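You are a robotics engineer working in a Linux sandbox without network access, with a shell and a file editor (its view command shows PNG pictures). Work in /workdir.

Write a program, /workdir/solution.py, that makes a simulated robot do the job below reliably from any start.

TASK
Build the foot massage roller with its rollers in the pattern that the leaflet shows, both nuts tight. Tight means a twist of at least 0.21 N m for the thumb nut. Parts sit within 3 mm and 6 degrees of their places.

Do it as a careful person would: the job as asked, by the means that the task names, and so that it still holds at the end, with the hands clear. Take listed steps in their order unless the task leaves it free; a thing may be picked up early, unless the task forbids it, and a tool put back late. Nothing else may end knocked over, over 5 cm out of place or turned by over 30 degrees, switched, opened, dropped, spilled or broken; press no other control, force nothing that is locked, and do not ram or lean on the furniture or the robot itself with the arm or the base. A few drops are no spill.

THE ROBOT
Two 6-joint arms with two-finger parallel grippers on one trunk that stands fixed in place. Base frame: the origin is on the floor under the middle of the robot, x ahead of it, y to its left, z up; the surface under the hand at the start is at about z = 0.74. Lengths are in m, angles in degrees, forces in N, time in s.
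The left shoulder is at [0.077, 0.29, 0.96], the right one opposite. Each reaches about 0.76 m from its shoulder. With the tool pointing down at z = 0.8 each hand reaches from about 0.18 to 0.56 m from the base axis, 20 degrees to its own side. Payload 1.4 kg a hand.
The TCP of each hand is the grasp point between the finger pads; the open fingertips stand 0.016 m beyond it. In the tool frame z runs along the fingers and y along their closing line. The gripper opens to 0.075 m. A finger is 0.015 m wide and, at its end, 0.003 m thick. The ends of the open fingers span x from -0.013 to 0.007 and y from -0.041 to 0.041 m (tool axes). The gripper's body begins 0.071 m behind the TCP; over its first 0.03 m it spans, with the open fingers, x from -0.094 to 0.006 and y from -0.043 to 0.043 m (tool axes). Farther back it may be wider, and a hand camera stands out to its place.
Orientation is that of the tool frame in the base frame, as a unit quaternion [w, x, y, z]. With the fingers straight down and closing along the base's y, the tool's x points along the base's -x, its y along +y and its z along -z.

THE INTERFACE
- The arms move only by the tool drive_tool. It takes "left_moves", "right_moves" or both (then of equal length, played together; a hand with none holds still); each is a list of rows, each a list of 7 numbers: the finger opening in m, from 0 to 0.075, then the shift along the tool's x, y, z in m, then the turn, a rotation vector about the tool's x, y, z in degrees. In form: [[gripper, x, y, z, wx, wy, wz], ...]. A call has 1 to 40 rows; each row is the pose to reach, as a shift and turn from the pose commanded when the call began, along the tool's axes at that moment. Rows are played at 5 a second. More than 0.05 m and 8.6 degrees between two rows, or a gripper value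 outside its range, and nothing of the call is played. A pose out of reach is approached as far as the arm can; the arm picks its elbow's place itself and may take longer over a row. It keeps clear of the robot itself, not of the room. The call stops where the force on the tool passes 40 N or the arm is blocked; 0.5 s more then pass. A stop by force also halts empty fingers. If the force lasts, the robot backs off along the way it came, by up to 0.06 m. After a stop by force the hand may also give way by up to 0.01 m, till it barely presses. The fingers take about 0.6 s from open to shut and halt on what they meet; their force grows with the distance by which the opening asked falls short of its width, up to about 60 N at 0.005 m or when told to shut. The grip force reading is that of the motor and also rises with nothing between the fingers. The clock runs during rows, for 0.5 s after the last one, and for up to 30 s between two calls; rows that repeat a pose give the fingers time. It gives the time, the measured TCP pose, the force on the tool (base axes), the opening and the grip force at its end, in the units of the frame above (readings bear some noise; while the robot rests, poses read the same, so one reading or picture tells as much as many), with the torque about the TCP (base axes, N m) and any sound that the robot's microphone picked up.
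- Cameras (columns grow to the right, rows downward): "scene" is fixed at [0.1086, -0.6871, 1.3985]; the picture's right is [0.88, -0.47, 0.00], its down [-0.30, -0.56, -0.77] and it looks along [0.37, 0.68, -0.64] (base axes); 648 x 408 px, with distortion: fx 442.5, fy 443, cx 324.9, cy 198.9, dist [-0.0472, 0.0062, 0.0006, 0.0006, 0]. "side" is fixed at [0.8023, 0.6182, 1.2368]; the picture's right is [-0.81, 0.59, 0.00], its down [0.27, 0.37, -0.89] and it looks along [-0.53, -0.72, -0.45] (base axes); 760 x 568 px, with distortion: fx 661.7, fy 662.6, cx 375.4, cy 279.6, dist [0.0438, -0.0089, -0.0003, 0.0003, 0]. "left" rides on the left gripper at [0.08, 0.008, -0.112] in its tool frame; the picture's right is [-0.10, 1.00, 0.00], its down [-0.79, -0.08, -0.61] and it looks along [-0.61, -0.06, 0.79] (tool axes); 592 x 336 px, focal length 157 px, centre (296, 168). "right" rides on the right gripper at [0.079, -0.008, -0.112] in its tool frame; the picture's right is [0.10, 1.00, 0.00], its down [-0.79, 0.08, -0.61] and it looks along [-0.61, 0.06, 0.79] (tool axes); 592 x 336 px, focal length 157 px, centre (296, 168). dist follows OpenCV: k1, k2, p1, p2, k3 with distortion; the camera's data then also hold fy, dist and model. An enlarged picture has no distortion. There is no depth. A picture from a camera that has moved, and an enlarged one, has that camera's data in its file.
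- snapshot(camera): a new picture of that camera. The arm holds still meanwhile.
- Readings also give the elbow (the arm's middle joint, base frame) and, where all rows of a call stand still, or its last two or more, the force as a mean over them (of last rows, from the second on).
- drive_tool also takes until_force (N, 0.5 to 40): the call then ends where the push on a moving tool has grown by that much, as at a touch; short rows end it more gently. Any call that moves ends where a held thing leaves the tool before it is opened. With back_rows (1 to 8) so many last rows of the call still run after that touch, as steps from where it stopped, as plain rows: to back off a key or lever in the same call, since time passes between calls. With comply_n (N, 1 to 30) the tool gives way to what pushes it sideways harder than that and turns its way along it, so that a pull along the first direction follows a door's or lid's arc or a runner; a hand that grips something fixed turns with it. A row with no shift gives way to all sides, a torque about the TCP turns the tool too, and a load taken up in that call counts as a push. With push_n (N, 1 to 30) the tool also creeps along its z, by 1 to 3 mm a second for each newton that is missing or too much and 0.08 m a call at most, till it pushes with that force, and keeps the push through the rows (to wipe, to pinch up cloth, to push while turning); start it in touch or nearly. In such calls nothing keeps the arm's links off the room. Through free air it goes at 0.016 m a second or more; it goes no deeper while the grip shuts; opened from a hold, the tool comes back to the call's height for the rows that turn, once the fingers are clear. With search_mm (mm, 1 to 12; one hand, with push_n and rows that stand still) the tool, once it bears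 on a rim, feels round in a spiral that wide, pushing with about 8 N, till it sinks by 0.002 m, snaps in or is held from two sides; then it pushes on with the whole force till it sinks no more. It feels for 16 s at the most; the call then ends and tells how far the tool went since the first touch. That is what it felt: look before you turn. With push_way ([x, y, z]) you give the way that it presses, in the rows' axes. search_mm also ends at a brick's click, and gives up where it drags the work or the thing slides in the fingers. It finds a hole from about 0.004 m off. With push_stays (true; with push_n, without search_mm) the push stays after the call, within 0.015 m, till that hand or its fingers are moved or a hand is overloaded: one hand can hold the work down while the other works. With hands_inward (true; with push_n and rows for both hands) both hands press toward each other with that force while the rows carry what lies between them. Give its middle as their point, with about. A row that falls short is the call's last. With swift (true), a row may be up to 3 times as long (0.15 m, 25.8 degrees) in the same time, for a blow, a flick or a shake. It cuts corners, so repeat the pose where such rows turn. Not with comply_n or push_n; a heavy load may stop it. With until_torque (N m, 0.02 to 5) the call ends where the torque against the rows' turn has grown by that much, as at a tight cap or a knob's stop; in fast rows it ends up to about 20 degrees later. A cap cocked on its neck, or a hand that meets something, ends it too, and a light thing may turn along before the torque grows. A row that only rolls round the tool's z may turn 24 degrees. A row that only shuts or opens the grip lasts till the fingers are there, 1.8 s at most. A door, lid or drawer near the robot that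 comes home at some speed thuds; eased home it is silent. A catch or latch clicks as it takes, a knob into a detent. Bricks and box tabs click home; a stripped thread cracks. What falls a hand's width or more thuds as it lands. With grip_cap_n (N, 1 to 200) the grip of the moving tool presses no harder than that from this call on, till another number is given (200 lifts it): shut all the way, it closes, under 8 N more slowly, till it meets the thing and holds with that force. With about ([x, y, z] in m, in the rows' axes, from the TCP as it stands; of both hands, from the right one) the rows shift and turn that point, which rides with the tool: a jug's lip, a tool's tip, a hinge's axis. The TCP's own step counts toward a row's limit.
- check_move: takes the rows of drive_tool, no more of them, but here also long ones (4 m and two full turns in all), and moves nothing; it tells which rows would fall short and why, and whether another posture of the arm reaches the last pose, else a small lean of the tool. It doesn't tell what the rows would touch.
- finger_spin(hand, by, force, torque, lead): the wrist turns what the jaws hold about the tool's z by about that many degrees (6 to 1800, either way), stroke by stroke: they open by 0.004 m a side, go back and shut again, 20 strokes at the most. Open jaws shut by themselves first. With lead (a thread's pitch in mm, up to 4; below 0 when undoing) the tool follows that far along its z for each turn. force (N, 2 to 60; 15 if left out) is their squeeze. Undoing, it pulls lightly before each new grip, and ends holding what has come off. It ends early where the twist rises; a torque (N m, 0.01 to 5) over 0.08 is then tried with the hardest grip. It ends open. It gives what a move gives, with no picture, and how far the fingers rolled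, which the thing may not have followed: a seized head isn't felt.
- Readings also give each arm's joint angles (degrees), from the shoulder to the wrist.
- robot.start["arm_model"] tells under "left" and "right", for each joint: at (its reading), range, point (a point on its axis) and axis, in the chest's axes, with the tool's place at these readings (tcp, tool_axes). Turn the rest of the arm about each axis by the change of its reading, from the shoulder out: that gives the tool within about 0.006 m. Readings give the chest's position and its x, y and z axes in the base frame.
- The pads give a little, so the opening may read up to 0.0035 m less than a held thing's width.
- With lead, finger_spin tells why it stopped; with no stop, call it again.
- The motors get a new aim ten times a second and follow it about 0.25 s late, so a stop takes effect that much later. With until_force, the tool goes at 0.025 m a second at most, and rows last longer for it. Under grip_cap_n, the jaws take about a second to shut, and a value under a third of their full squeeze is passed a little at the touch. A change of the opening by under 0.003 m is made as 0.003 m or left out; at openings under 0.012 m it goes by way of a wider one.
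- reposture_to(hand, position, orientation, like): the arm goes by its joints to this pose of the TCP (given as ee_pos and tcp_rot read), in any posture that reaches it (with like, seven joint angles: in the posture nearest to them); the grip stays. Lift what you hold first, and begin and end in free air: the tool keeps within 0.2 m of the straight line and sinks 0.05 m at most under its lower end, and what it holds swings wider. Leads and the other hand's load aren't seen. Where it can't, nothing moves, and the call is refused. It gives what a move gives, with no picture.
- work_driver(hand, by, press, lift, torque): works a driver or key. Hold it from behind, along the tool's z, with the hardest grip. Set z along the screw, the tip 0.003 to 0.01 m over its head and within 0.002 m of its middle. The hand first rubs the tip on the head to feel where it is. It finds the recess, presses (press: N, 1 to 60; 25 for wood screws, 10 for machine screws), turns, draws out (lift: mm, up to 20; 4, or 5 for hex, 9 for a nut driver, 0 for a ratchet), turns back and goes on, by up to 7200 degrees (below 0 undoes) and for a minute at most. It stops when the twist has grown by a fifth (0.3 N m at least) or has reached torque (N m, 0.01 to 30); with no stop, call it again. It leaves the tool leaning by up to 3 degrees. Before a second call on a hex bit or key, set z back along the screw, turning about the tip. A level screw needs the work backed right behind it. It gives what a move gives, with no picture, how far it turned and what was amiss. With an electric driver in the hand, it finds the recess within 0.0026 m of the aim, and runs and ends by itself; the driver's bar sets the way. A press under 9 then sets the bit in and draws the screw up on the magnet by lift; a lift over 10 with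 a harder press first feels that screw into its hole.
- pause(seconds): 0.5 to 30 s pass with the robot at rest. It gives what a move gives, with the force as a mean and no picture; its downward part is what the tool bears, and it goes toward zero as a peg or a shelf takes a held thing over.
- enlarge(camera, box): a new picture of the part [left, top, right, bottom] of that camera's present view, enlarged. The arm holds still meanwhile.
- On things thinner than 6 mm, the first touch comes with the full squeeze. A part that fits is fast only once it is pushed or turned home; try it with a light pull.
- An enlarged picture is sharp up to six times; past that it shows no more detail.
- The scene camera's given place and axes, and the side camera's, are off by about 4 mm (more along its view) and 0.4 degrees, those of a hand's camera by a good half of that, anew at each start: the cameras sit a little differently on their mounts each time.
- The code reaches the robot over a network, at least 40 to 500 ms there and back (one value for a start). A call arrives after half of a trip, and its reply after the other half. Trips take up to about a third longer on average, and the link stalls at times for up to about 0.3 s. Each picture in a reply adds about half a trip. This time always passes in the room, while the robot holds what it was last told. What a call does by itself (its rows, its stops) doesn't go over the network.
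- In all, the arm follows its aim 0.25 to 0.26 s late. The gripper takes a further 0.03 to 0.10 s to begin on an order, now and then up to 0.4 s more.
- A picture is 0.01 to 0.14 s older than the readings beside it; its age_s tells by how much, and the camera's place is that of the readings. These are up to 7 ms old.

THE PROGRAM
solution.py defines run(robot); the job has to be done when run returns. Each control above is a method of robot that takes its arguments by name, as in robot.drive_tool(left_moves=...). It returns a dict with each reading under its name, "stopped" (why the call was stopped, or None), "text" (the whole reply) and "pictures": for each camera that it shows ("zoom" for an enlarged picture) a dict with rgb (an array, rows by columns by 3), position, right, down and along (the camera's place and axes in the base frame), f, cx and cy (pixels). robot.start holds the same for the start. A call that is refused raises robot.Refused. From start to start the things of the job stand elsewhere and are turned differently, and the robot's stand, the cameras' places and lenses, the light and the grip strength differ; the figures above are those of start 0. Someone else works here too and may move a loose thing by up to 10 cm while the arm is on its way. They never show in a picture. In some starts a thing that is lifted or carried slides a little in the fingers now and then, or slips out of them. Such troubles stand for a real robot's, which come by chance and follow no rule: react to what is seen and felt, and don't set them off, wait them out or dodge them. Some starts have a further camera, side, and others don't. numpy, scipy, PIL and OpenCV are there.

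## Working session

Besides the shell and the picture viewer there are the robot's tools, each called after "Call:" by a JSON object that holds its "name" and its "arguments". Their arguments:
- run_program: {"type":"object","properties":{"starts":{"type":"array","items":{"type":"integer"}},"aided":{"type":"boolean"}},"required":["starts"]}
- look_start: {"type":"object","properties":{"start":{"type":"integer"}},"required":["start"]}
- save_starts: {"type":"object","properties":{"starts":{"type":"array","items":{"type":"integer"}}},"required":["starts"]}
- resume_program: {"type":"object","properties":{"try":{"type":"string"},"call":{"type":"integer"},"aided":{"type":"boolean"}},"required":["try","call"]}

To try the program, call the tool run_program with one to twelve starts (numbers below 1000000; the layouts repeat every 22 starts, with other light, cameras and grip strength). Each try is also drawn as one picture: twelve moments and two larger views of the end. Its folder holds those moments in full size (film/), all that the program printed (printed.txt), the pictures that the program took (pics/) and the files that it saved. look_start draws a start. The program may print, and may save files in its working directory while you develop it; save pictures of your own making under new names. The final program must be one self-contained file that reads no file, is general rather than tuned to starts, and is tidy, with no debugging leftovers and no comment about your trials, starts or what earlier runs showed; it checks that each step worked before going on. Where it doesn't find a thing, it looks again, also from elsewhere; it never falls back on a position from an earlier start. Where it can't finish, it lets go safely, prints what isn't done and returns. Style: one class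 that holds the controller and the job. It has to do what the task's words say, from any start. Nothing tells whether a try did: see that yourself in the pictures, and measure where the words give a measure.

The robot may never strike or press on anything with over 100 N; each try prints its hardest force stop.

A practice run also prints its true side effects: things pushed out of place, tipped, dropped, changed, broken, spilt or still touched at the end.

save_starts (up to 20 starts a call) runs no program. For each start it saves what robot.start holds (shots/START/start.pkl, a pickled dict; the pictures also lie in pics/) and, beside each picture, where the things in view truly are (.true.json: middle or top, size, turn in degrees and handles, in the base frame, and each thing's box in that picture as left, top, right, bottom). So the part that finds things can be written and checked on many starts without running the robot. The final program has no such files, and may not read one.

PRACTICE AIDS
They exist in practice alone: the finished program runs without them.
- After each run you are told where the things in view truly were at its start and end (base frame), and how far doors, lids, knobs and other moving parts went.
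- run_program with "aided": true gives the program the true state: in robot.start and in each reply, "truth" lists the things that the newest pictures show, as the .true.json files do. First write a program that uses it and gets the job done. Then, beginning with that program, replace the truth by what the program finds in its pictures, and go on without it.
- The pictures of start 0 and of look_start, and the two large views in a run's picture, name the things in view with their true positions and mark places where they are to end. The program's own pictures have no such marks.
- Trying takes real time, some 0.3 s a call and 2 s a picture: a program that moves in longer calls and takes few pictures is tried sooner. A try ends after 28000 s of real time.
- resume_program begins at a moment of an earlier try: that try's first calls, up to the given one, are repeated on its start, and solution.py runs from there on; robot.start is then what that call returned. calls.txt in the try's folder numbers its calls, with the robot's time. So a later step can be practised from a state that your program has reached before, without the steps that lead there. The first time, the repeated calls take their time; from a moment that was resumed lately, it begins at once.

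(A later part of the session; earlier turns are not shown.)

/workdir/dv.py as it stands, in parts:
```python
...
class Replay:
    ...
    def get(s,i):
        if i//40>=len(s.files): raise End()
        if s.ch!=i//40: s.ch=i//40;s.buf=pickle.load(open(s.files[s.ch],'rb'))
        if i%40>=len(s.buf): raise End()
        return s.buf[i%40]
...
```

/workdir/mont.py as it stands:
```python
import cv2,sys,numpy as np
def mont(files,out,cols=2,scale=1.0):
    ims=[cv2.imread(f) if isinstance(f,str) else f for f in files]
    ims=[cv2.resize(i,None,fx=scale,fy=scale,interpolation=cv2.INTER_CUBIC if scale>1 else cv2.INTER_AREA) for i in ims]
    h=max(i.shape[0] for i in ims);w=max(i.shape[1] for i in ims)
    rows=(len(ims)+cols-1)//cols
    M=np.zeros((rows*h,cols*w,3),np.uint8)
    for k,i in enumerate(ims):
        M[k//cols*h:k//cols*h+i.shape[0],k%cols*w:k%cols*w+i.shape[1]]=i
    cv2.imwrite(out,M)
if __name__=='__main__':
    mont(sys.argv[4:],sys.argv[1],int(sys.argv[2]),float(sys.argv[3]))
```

View /workdir/runs/024_start17/film.png

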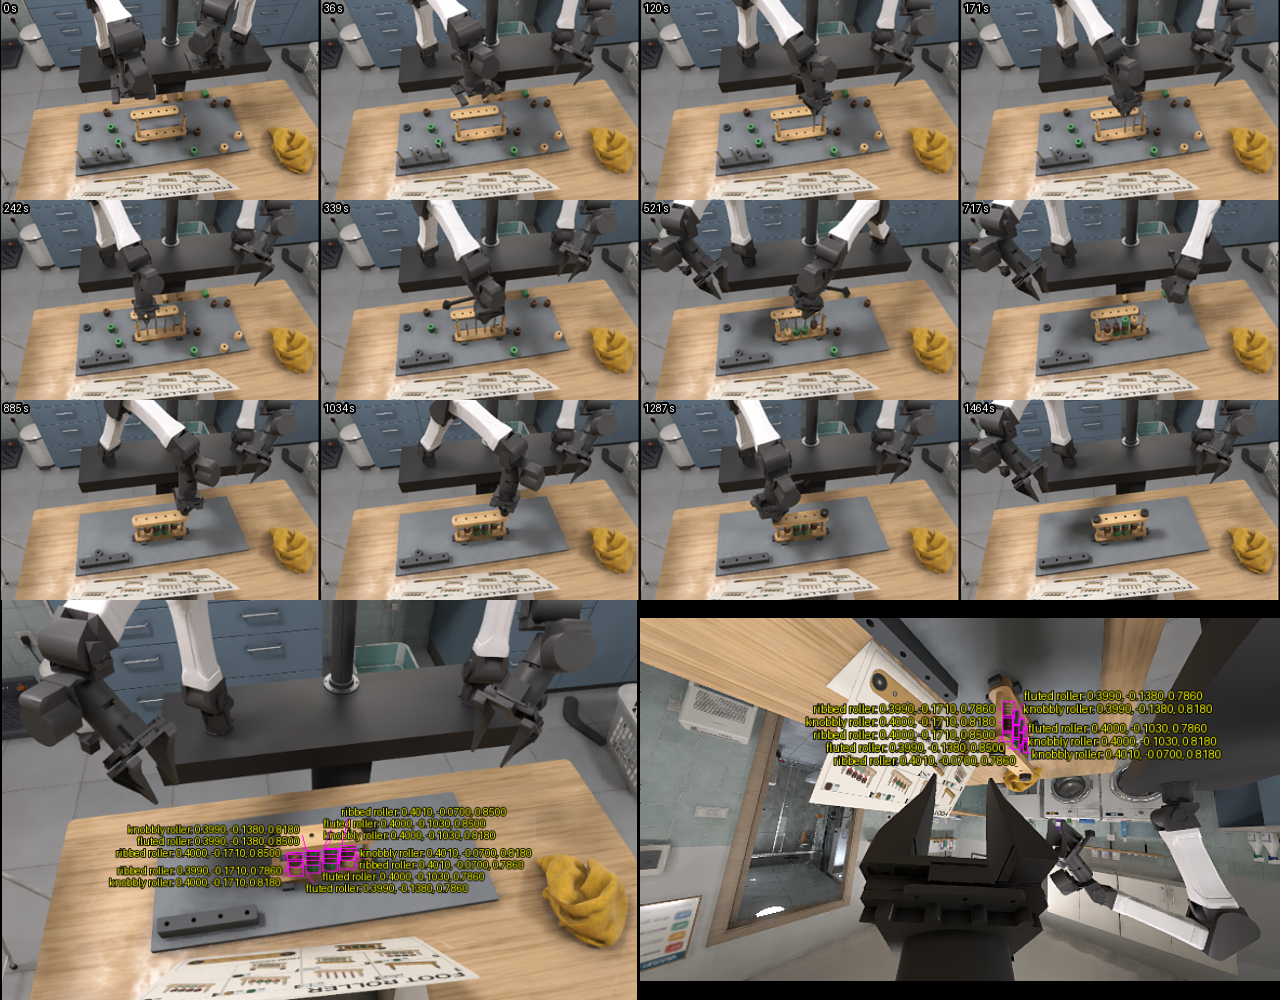

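```bash
cd /workdir; cat > tmp/tx.py <<'E'
from dv import *
for a in sys.argv[1:]:
    run,ks=a.split(':');R=Replay(run)
    for i in ks.split(','):
        n,k,r=R.get(int(i));h=list(k)[0].split('_')[0]
        print(run,i,[(a,np.shape(v)) for a,v in k.items()],' | '.join(l for l in r['text'].split('\n') if not any(w in l for w in ('force','torque:','gap','chest','icture','elbow','time','_rot','allow')) and not l.startswith('left_' if h=='right' else 'right_'))[:600])
E
./py tmp/tx.py 024_start0:817 024_start18:430,485 024_start2:653,684,896; grep -A9 'choose 11' runs/024_start18/notes.txt | cut -c1-150; grep -A22 'choose 17' runs/024_start17/notes.txt | cut -c1-150
```

```text
024_start0 817 [('right_moves', (13, 7))] right_ee_pos: [0.3639, -0.3822, 0.9971] | right_joint angles: [-30.0, 0.3, 0.0, 104.1, 66.7, 47.2, -84.4]
024_start18 430 [('left_moves', (35, 7))] left_ee_pos: [0.3083, 0.3655, 0.9905] | left_joint angles: [-31.4, 5.6, 0.0, 100.1, 87.1, 49.9, -88.6] | left hand out of reach, approached as far as the arm can: row 30 (row 30: joint 4 at its end (1 is at the shoulder); short by 0.005 m and 6.0 degrees)
024_start18 485 [('left_moves', (23, 7))] left_ee_pos: [0.5836, 0.4307, 0.9168] | left_joint angles: [-17.1, 65.7, 0.0, 18.0, 77.9, 88.5, 34.1] | left hand out of reach, approached as far as the arm can: row 8 (row 8: the arm can't take that pose from this posture; short by 0.009 m and 1.0 degrees)
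024_start2 653 [('right_moves', (15, 7))] right_ee_pos: [0.358, -0.2296, 0.9772] | right_joint angles: [-2.0, -18.0, 0.0, 130.1, 30.3, 52.2, -37.5]
024_start2 684 [('right_moves', (6, 7))] right_ee_pos: [0.4903, -0.1664, 0.9716] | right_joint angles: [16.7, 39.9, 0.0, 51.8, 74.5, 90.4, 7.3]
024_start2 896 [('right_moves', (8, 7))] right_ee_pos: [0.4428, -0.0055, 0.931] | right_joint angles: [37.3, 35.1, 0.0, 70.5, 50.2, 90.8, 6.3]
417 t547 choose 11 knobbly LYING [-0.16  0.36 -0.02] left (50, 0.008, 0) 3.73 4.93 0.04 -10
427 t577  settle 23.92 5 23.83
428 t579 pick 0.55 0.00 
428 t579 SETBACK the knobbly is not between the fingers
428 t579 MARK setback
430 t587 SETBACK the left arm fell short of its goal
430 t587 MARK setback
473 t641 part knobbly False 0.23 0.46 452 [-0.43  0.13  0.63  0.31 -0.69  0.  ]
473 t641 stock True 8 8
473 t641 choose 11 knobbly LYING [-0.15  0.39 -0.02] left (60, 0.008, 0) 3.69 5.12 0.04 -10
482 t685  settle 15.50 5 14.07
484 t690 pick 0.53 26.40 [ -5.04   0.78  -0.     0.    -0.   -61.75]
484 t690 MARK held
485 t692 SETBACK the left arm fell short of its goal
485 t692 MARK setback
Traceback (most recent call last):
  File "solution.py", line 1667, in run
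    try: main(r)
         ~~~~^^^
579 t843 choose 17 nut up [-0.07 -0.3  -0.01] right (20, 0.008, 0) 2.99 3.82 0.00 82
585 t858  settle 10.14 1 1.20
587 t861 pick 0.87 28.80 [ 1.82  0.41 -0.02  0.   -0.    0.  ]
587 t861 MARK held
592 t867  seen ['le', 'ri', 'sc', 'si'] [-0.16 -1.86  0.23 -0.88 -0.41 -0.02] 118 0.82
595 t873  settle 7.45 3 0.45
599 t873  seen ['le', 'ri', 'sc', 'si'] [-0.05  0.04 -0.2  -0.29  0.16  0.02] 116 0.84
601 t880  lower 2.50 False pushed off [ 0.92 -1.1   7.59] lag [ 0.69 -0.82  5.08  0.1  -0.08 -0.17] [0.4, 0.9, 4.8] 28.80
606 t885  seen ['le', 'ri', 'sc', 'si'] [-0.96  0.2   0.5   0.24  0.68 -0.  ] 110 0.89
612 t891 part nut True 0.69 0.82 138 [-0.05  0.1   7.79  0.21  0.37 -0.  ]
612 t891 stroke right 22 20
617 t896 part nut True 0.74 0.84 131 [-0.12 -0.35  7.71 -0.27  0.35 -0.  ]
626 t915 part nut True 0.65 0.84 111 [ 0.65 -0.05  7.21  0.26  0.55 -0.  ]
634 t934 part nut True 0.75 0.88 130 [ 0.93 -0.07  6.52 -0.23  0.31 -0.  ]
642 t954 part nut True 0.66 0.81 120 [ 0.67  0.44  5.91  0.11  0.32 -0.  ]
650 t974 part nut True 0.73 0.89 131 [0.69 0.42 5.33 0.06 0.23 0.  ]
658 t995 part nut True 0.74 0.85 132 [ 0.74  0.37  4.73 -0.13  0.33  0.  ]
666 t1015 part nut True 0.75 0.84 131 [0.49 0.32 4.1  0.02 0.17 0.  ]
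674 t1036 part nut True 0.71 0.88 131 [ 0.71  0.41  3.53 -0.    0.1   0.  ]
682 t1055 part nut True 0.70 0.82 125 [ 0.53  0.52  2.96 -0.02  0.29  0.  ]
690 t1076 part nut True 0.70 0.88 130 [ 0.51  0.52  2.44  0.11  0.12 -0.  ]
698 t1097 part nut True 0.68 0.80 125 [ 0.4   0.47  1.84 -0.03  0.25 -0.  ]
706 t1118 part nut True 0.68 0.80 130 [0.47 0.48 1.24 0.08 0.11 0.  ]
```

```bash
cd /workdir && wc -l src/*.py && cat src/a_geometry.py
```

```text
  479 src/a_geometry.py
  274 src/b_vision.py
  184 src/c_finding.py
  286 src/d_control.py
   43 src/e_job.py
   72 src/f_survey.py
  287 src/g_hands.py
 1625 total
"""Builds the foot massage roller: axles, three layers of rollers, top rail and thumb nuts.

Every thing is a body of known shape whose outline is fitted to the pictures. The same fits
calibrate the cameras and the arms, whose readings are off by millimetres and degrees.
Lengths are in metres; angles are in radians unless they are called yaw, tilt or degrees.
"""
import itertools
import math
from functools import lru_cache
from types import SimpleNamespace as Record

import cv2
import numpy as np
from scipy.spatial import ConvexHull, cKDTree
from scipy.spatial.transform import Rotation

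X, Y, Z = np.eye(3)

# ---------------------------------------------------------------------------- the kit

TABLE_Z = 0.740
BOARD_Z = 0.752
AXLE_FOOT = 0.755
BASE_TOP = 0.770
SHOULDER_Z = 0.8675
AXLE_TOP = 0.879
RAIL_TOP = 0.8835
STUD_TOP = 0.894
ROLLER_LENGTH = 0.032
AXLE_SEATS = (0.051, 0.017, -0.017, -0.051)
STUD_SEATS = (0.086, -0.086)
RACK_SEATS = (0.072, 0.024, -0.024, -0.072)
ROLLERS = ("ribbed", "fluted", "knobbly")

# How the inside of an edge differs from its outside, as a direction in log colour.
ANY, DARK, COOL = range(3)
TONES = np.array([[0, 0, 0], [-0.58, -0.58, -0.58], [-1.2, 0, 1.2]], np.float32)


def piece(half, corner=0.0, at=(0, 0, 0), rings=(), sides=(), rim=None, holes=(), bore=0.0,
          lines=()):
    """An upright prism with rounded corners, and the edges by which it is recognised.

    rings: (height, radius, first degree, last degree, samples, tone), 0 degrees facing the eye.
    sides: (lowest, highest, radius, samples). rim: the tone of a flat piece's outline.
    lines: (start, end, outward direction, samples) of straight edges that are dark inside.
    """
    marks = [(h, r, a, 0, tone) for h, r, a0, a1, n, tone in rings for a in np.linspace(a0, a1, n)]
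    marks += [(h, r, a, 1, ANY) for h0, h1, r, n in sides for h in np.linspace(h0, h1, n)
              for a in (-90, 90)]
    return Record(half=np.array(half), corner=corner, at=np.array(at, float),
                  marks=np.array(marks), rim=rim, holes=holes, bore=bore, lines=lines)


def turned(radius, half_length, **more):
    return piece((radius, radius, half_length), radius, **more)


SHAPES = {
    "ribbed": [turned(0.014, 0.016, sides=[(-0.0128, 0.0128, 0.0139, 5)], rings=[
        (0.016, 0.012, 135, 225, 6, ANY), (0.016, 0.012, -50, 50, 6, ANY),
        (0.015, 0.0044, 60, 300, 9, DARK), (-0.0136, 0.014, -60, 60, 7, ANY),
        *[(rib, 0.014, -45, 45, 4, ANY) for rib in (-0.0068, -0.0004, 0.006)]])],
    "fluted": [turned(0.014, 0.016, sides=[(-0.007, 0.007, 0.0138, 5)], rings=[
        (0.016, 0.0132, 105, 255, 7, ANY), (0.016, 0.0132, -60, 60, 6, ANY),
        (0.015, 0.0044, 60, 300, 9, DARK), (-0.016, 0.0132, -60, 60, 7, ANY)])],
    "knobbly": [turned(0.014, 0.016, sides=[(-0.012, 0.012, 0.0133, 4)], rings=[
        (0.016, 0.0126, 110, 250, 7, ANY), (0.016, 0.0126, -60, 60, 6, ANY),
        (0.015, 0.0044, 60, 300, 9, DARK), (-0.016, 0.0126, -50, 50, 7, ANY)])],
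    "nut": [turned(0.015, 0.007, sides=[(-0.004, 0.004, 0.015, 3)], rings=[
        (0.007, 0.015, 105, 255, 9, ANY), (0.007, 0.015, -60, 60, 6, ANY),
        (0.006, 0.0043, 60, 300, 9, DARK), (-0.007, 0.015, -70, 70, 9, ANY)])],
    "axle": [turned(0.004, 0.062, sides=[(-0.057, 0.057, 0.004, 20)], rings=[
        (0.062, 0.0022, 140, 220, 4, ANY), (-0.0595, 0.004, 40, 65, 2, ANY),
        (-0.0595, 0.004, -65, -40, 2, ANY), (-0.062, 0.0022, -30, 30, 3, ANY)])],
    "rail": [piece((0.022, 0.102, 0.008), 0.016, rim=ANY, holes=AXLE_SEATS + STUD_SEATS,
                   bore=0.0045)],
    "frame": [piece((0.022, 0.102, 0.009), 0.016, (0, 0, -0.009), rim=ANY, holes=AXLE_SEATS,
                    bore=0.0037)]
    + [turned(0.007, 0.04875, at=(0, y, 0.04875), sides=[(-0.044, 0.044, 0.007, 12)],
              rings=[(0.04875, 0.007, -130, 130, 9, ANY)]) for y in STUD_SEATS]
    + [turned(0.004, 0.01325, at=(0, y, 0.11075), sides=[(-0.01, 0.0, 0.004, 3)])
       for y in STUD_SEATS],
    "rack": [piece((0.014, 0.09, 0.015), 0.003, rim=DARK)],
    "board": [piece((0.135, 0.33, 0.006), 0.001, (-0.02, 0, -0.006), rim=COOL)]
    + [piece((0.006, 0.012, 0.006), at=(x, y, 0.006)) for x in (-0.0285, 0.0285)
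       for y in (-0.068, 0.068)]
    + [piece((0.013, 0.006, 0.006), at=(0, y, 0.006)) for y in (-0.1085, 0.1085)],
    "fingertips": [piece((0, 0, 0), lines=[
        ((0.007, s * 0.0406, 0.014), (0.007, s * 0.0445, -0.008), s * Y, 10),
        ((-0.0067, s * 0.0375, 0.013), (-0.0158, s * 0.0375, 0.003), -s * Y, 8),
        ((0.007, s * 0.0381, 0.016), (0.007, s * 0.0392, 0.016), X, 3)]) for s in (-1, 1)],
    "table": [piece((1, 1, 0.02), at=(0, 0, -0.02))],
    "plate": [piece((0.122, 0.43, 0.034))],
    "mast": [turned(0.04, 0.5)],
    "cloth": [turned(0.026, 0.022)],
    "leaflet": [piece((0.1485, 0.21, 0.0005), 0.001, (0.1485, 0, 0), rim=ANY)],
}


def body(kind, p, R=np.eye(3)):
    """A thing with its pose; cov is that pose's uncertainty, or None if fits may not move it."""
    return Record(identity=object(), kind=kind, half=SHAPES[kind][0].half, p=np.array(p, float),
                  R=np.array(R), cov=None, support=0.0, seen=0, tried=[])


def place(thing, entry, axle=None):
    """The seat in which a part has this thing's pose, and which it enters so far above that."""
    seat = body(thing.kind, thing.p, thing.R)
    seat.entry, seat.axle, seat.part = entry, axle, None
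    seat.approach = entry + (0.008 if thing.kind == "rail" else 0.015)
    return seat


# ---------------------------------------------------------------------------- rotations

def rot_x(a):
    c, s = math.cos(a), math.sin(a)
    return np.array([[1, 0, 0], [0, c, -s], [0, s, c]])


def rot_y(a):
    c, s = math.cos(a), math.sin(a)
    return np.array([[c, 0, s], [0, 1, 0], [-s, 0, c]])


def rot_z(a):
    c, s = math.cos(a), math.sin(a)
    return np.array([[c, -s, 0], [s, c, 0], [0, 0, 1]])


def rotation(vector):
    return cv2.Rodrigues(np.array(vector, float))[0]


def rotvec(R):
    return Rotation.from_matrix(R).as_rotvec()


def norm(v):
    return np.linalg.norm(v, axis=-1)


def unit(v):
    return v / (norm(v)[..., None] + 1e-12)


def swing(a, b):
    """The least rotation that takes direction a to direction b."""
    axis = np.cross(a, b)
    return rotation(unit(axis) * math.atan2(norm(axis), np.dot(a, b)))


def difference(pose, other):
    """Shift and rotation vector that lead from other to pose."""
    return np.r_[pose[0] - other[0], rotvec(pose[1] @ other[1].T)]


def compose(pose, local):
    return pose[0] + pose[1] @ local[0], pose[1] @ local[1]


def invert(pose):
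    return -pose[0] @ pose[1], pose[1].T


def pose_of(thing):
    return thing.p, thing.R


def raised(pose, height):
    return pose[0] + height * Z, pose[1]


def orbited(pose, centre, degrees):
    """A pose after a turn about the upright axis through the centre."""
    turn = rot_z(math.radians(degrees))
    return centre + turn @ (pose[0] - centre), turn @ pose[1]


def spread(shift, degrees, axes=np.eye(3), lever=np.zeros(3)):
    """Covariance of a pose from its standard deviations along and about the given axes.

    lever leads to the pose from the point about which it may turn.
    """
    effect = np.block([[axes, np.cross(axes.T, lever).T], [0 * axes, axes]])
    sigma = np.r_[np.ones(3) * shift, np.ones(3) * np.radians(degrees)]
    return effect @ np.diag(sigma ** 2 + 1e-12) @ effect.T


# ---------------------------------------------------------------------------- the arms

SIDE = {"left": 1.0, "right": -1.0}
TOOL_DOWN = np.diag([-1.0, 1.0, -1.0])
JOINT_LOW = np.radians([-148, -88, -66, -178, -88, -118])
JOINT_HIGH = np.radians([148, 118, 85, -2, 88, 118])
LINKS = np.array([[0.02, 0, 0], [0, 0, 0.264], [0.245, 0, 0.06], [0, 0, -0.074], [0, 0, 0],
                  [-0.044, 0, -0.1663]])
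JOINT_TURNS = (rot_z, rot_y, rot_y, rot_y, rot_x, rot_z)
JOINT_AXES = (2, 1, 1, 1, 0, 2)
LINK_WEIGHTS = np.array([0, 12, 9, 4.5, 3.5, 6])
MAX_GAP = 0.075


def attitude(yaw, tilt):
    """Tool axes with the fingers leaning ahead by tilt, toward yaw, closing level."""
    return rot_z(math.radians(yaw)) @ rot_y(-math.radians(tilt)) @ TOOL_DOWN


def heading(direction):
    return math.degrees(math.atan2(direction[1], direction[0]))


def arm_root(hand):
    return np.array([0.06, 0.3 * SIDE[hand], 0.96])


def chain(hand, joints):
    """Places of the six joints and the TCP, the joints' axes, and the tool's axes."""
    R, points, axes = np.eye(3), [arm_root(hand)], []
    for angle, turn, axis, link in zip(joints, JOINT_TURNS, JOINT_AXES, LINKS):
        R = R @ turn(angle)
        axes.append(R[:, axis])
        points.append(points[-1] + R @ link)
    return np.array(points), np.array(axes), R @ TOOL_DOWN


def forward(hand, joints):
    points, _, R = chain(hand, joints)
    return points[-1], R


def inverse(hand, p, R):
    """Joint angles for a tool pose; a pose too far away gives an elbow beyond its range."""
    G = R @ TOOL_DOWN
    wrist = p - G @ LINKS[5] - arm_root(hand)
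    base = math.atan2(wrist[1], wrist[0])
    M = rot_z(-base) @ G
    pitch = math.atan2(M[0, 2], M[2, 2])
    out = math.hypot(wrist[0], wrist[1]) - LINKS[0, 0] - LINKS[3, 2] * math.sin(pitch)
    up = wrist[2] - LINKS[3, 2] * math.cos(pitch)
    upper, fore = norm(LINKS[1:3])
    far = min(max(math.hypot(out, up), 0.05), upper + fore - 1e-6)
    shoulder = math.atan2(out, up) - math.acos((upper ** 2 + far ** 2 - fore ** 2) / (2 * upper * far))
    elbow = (math.pi / 2 + math.atan2(LINKS[2, 2], LINKS[2, 0])
             - math.acos((upper ** 2 + fore ** 2 - far ** 2) / (2 * upper * fore)))
    return np.array([base, shoulder, elbow, pitch - shoulder - elbow,
                     -math.asin(min(max(M[1, 2], -1), 1)), math.atan2(M[1, 0], M[1, 1])])


def joint_room(joints):
    """Degrees left to the nearest joint limit."""
    return math.degrees(min((joints - JOINT_LOW).min(), (JOINT_HIGH - joints).min()))


def within_range(joints):
    """The nearest joint angles in range, the shoulder making up for a more bent elbow."""
    margin = math.radians(3)
    clipped = np.clip(joints, JOINT_LOW + margin, JOINT_HIGH - margin)
    clipped[1] -= (clipped[2] - joints[2]) / 2
    return clipped


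def joint_path(hand, stations, step=0.035, degrees=7):
    """Evenly spaced joint angles from the first station, through the others, to the last."""
    dense = np.concatenate([np.linspace(a, b, 12) for a, b in zip(stations, stations[1:])])
    rates = np.array([jacobian(hand, a) @ (b - a) for a, b in zip(dense, dense[1:])])
    rows = np.r_[0, np.maximum(norm(rates[:, :3]) / step + 1e-9,
                               np.degrees(norm(rates[:, 3:])) / degrees).cumsum()]
    marks = np.linspace(0, rows[-1], 2 + int(rows[-1]))[1:]
    return np.array([np.interp(marks, rows, column) for column in dense.T]).T


def jacobian(hand, joints):
    points, axes, _ = chain(hand, joints)
    return np.r_[np.cross(axes, points[-1] - points[:-1]).T, axes.T]


def gravity_load(hand, joints):
    points, axes, _ = chain(hand, joints)
    weights = np.triu(np.tile(LINK_WEIGHTS, (6, 1)))
    lever = weights @ ((points[:-1] + points[1:]) / 2) - weights.sum(1)[:, None] * points[:-1]
    return lever[:, 0] * axes[:, 1] - lever[:, 1] * axes[:, 0]


# An arm's errors: joint offsets, joint play, sag per load, root shift, camera shift and turn.
OFFSET, PLAY, SAG, ROOT, MOUNT, AIM = (slice(0, 6), slice(6, 12), slice(12, 18), slice(18, 21),
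                                       slice(21, 24), slice(24, 27))
PLAY_SIGMA = np.radians([0.12, 0.05, 0.06, 0.08, 0.10, 0.08])
ERROR_SIGMA = np.r_[np.radians([0.8, 0.8, 0.8, 2.5, 2.5, 3.0]), PLAY_SIGMA,
                    np.radians([0.001, 0.06, 0.06, 0.5, 0.4, 0.3]), [0.01] * 3, [0.003] * 3,
                    np.radians([0.25] * 3)]


def joint_errors(hand, joints, errors):
    return errors[OFFSET] + errors[PLAY] + errors[SAG] * gravity_load(hand, joints)


def true_pose(hand, joints, errors):
    """Where the tool is when the joints read so."""
    p, R = forward(hand, joints + joint_errors(hand, joints, errors))
    return p + errors[ROOT], R


def camera_pose(hand, joints, errors, mount):
    p, R = true_pose(hand, joints, errors)
    return p + R @ (mount[0] + errors[MOUNT]), R @ rotation(errors[AIM]) @ mount[1]


def joints_for(hand, pose, errors):
    """What the joints read when the tool is at this pose."""
    joints = inverse(hand, pose[0] - errors[ROOT], pose[1])
    return joints - joint_errors(hand, joints - errors[OFFSET], errors)


# ---------------------------------------------------------------------------- solids

FACETS = 18
PRISM = np.array([[math.cos(a), math.sin(a), 0] for a in np.arange(16) * math.pi / 8] + [Z, -Z])

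# Sections of a finger from its tip back: tool z, least tool x, thickness.
FINGER = ((0.016, -0.007, 0.003), (-0.015, -0.034, 0.007), (-0.032, -0.058, 0.013),
          (-0.056, -0.094, 0.022))
FINGER_FRONT = 0.007


def solids(bodies):
    """Each piece of the bodies as the planes (normal, offset) that bound it."""
    found = []
    for thing in bodies:
        normals = PRISM @ thing.R.T
        for part in SHAPES[thing.kind]:
            core = part.half - [part.corner, part.corner, 0]
            reach = np.abs(PRISM) @ core + part.corner * (PRISM[:, 2] == 0)
            found.append(np.c_[normals, -reach - normals @ (thing.p + thing.R @ part.at)])
    return np.array(found).reshape(-1, FACETS, 4)


def hull_planes(corners):
    planes = np.unique(ConvexHull(corners).equations.round(6), axis=0)
    return planes[np.arange(FACETS) % len(planes)]


def box_corners(*spans):
    return np.array(list(itertools.product(*spans)))


def around(thing, margin):
    """The corners of a box that holds a part."""
    corners = box_corners(*[(-half, half) for half in thing.half + margin])
    return thing.p + (SHAPES[thing.kind][0].at + corners) @ thing.R.T


def skin(corners, step):
    """Points all over the faces of a block whose corners are ordered as box_corners does."""
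    shares = box_corners(*[np.linspace(0, 1, 2 + int(norm(corners[7] - corners[7 - k]) / step))
                           for k in (4, 2, 1)])
    shares = shares[np.any(shares % 1 == 0, axis=1), None]
    return np.where(box_corners(*[(0, 1)] * 3), shares, 1 - shares).prod(2) @ corners


@lru_cache(maxsize=None)
def surface(kind):
    """Points all over a part, in its own axes."""
    part = SHAPES[kind][0]
    points = skin(box_corners(*[(-half, half) for half in part.half]), 0.007)
    core = np.clip(points, -part.half + [part.corner, part.corner, 0],
                   part.half - [part.corner, part.corner, 0])
    return core + unit(points - core) * np.minimum(norm(points - core), part.corner)[:, None]


@lru_cache(maxsize=None)
def gripper_shape(gap_mm):
    """The hand in tool axes: bounding planes of its convex pieces and points on their faces."""
    inner = gap_mm / 2000
    blocks = []
    for side, sections in itertools.product((-1, 1), zip(FINGER, FINGER[1:])):
        blocks.append(np.array([(x, side * y, z) for z, back, thick in sections
                                for x in (back, FINGER_FRONT) for y in (inner, inner + thick)]))
    wide = max(0.046, inner + 0.022)
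    blocks.append(box_corners((-0.094, 0.007), (-wide, wide), (-0.07, -0.058)))
    blocks.append(box_corners((-0.094, 0.006), (-0.046, 0.046), (-0.1, -0.07)))
    blocks.append(box_corners((-0.08, -0.01), (-0.034, 0.034), (-0.2, -0.1)))
    blocks.append(box_corners((0.07, 0.104), (-0.02, 0.02), (-0.14, -0.105)))
    return (np.array([hull_planes(corners) for corners in blocks]),
            np.concatenate([skin(corners, 0.007 if corners[:, 2].max() > -0.06 else 0.013)
                            for corners in blocks]))


def moved_planes(planes, pose):
    normals = planes[..., :3] @ pose[1].T
    return np.concatenate([normals, (planes[..., 3] - normals @ pose[0])[..., None]], axis=-1)


def arm_solids(hand, joints, errors):
    """The links from the root to the wrist, generously."""
    points = chain(hand, joints)[0] + errors[ROOT]
    cube = box_corners(*[(-0.05, 0.05)] * 3)
    ends = [points[0] - 0.08 * Z, *points[1:5]]
    return np.array([hull_planes(np.r_[a + cube, b + cube]) for a, b in zip(ends, ends[1:])])


def distances(points, planes):
    """Distance of each point from the nearest solid; below zero inside one."""
    middle = points.mean(0)
    planes = planes[(planes @ np.r_[middle, 1]).max(1) < norm(points - middle).max() + 0.05]
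    if not len(planes):
        return np.full(len(points), 0.05)
    flat = planes.transpose(1, 0, 2).reshape(-1, 4).astype(np.float32)
    height = flat[:, :3] @ points.T.astype(np.float32) + flat[:, 3:]
    return height.reshape(FACETS, len(planes), -1).max(0).min(0)


def patches(points):
    """The points in 64 groups of neighbours, with each group's middle and radius."""
    order = cKDTree(points, leafsize=4).indices
    groups = points[order[np.linspace(0, len(order) - 1, 64 * (1 + len(order) // 64)).round().astype(int)]]
    groups = np.c_[groups, np.ones(len(groups))].reshape(64, -1, 4)
    middles = groups.mean(1)
    return groups.transpose(0, 2, 1), middles.T, norm(groups - middles[:, None]).max(1)


def clearance(shape, pose, planes, enough=0.03):
    """The least distance between the solids and patches that stand at a pose."""
    groups, middles, radii = shape
    planes = planes.transpose(1, 0, 2).reshape(-1, 4) @ np.r_[np.c_[pose[1], pose[0]], [[0, 0, 0, 1]]]
    rough = (planes @ middles).reshape(FACETS, -1, len(radii)).max(0)
    solid, group = np.nonzero(rough - radii < min(enough, (rough + radii).min()))
    near = planes.reshape(FACETS, -1, 4)[:, solid].transpose(1, 0, 2)
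    return (near @ groups[group]).max(1).min(initial=enough)


def in_sight(eye, points, planes, graze=0.0012):
    """Which points can be seen from the eye past the solids."""
    clear = np.ones(len(points), bool)
    if not len(points):
        return clear
    starts = planes @ np.r_[eye, 1] + graze
    corners = box_corners(*zip(points.min(0), points.max(0)))
    beside = (starts > 0) & (starts + (planes[..., :3] @ (corners - eye).T).min(2) > 0)
    rays = (points - eye).T
    for k in np.flatnonzero((starts.max(1) > 0) & ~beside.any(1)):
        start, front = starts[k, :, None], starts[k] > 0
        behind = np.flatnonzero((start[front] + planes[k, front, :3] @ rays).max(0) < 0)
        rate = planes[k, :, :3] @ rays[:, behind]
        enter = (start[front] / -rate[front]).max(0)
        leave = (-start[~front] / np.maximum(rate[~front], 1e-9)).min(0, initial=1)
        clear[behind[enter < leave]] = False
    return clear


# ---------------------------------------------------------------------------- grasps

# How far above a part's middle the fingertips end.
TIP_HEIGHTS = {"axle": 0.032, "rail": -0.004, "nut": -0.0035, **dict.fromkeys(ROLLERS, -0.006)}
DEPTHS = {"axle": (0.008, 0.016), "rail": (0.008,), "nut": (0.008,), **dict.fromkeys(ROLLERS, (0.008, 0.012))}


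@lru_cache(maxsize=None)
def pinch(kind, spin, tilt, depth=0.008, back=0.0):
    """The tool's pose in the axes of a part that it holds across its axis.

    That axis crosses the fingers at the tool z given by depth, unless they grip farther back.
    """
    R, lean = attitude(spin, tilt), math.radians(tilt)
    height = TIP_HEIGHTS[kind] + 0.01 * max(math.sin(lean), 0) + (0.016 - depth) * math.cos(lean)
    return height * Z - R @ [-0.003, 0, depth] - back * np.cross(R[:, 1], Z), R


def grasps(thing):
    """The tool poses that take a part from above, each with its style: tilt, depth and back."""
    rail = thing.kind == "rail"
    for R, spin, *style in itertools.product(
            (thing.R, thing.R @ rot_x(math.pi)), (90, 270) if rail else range(0, 360, 10),
            range(-90, 81, 10), DEPTHS[thing.kind], (0, 0.035, 0.07) if rail else (0,)):
        if R[2, 2] > -0.7:
            pose = compose((thing.p, R), pinch(thing.kind, spin, *style))
            if pose[1][2, 2] < -0.15:
                yield tuple(style), pose
```

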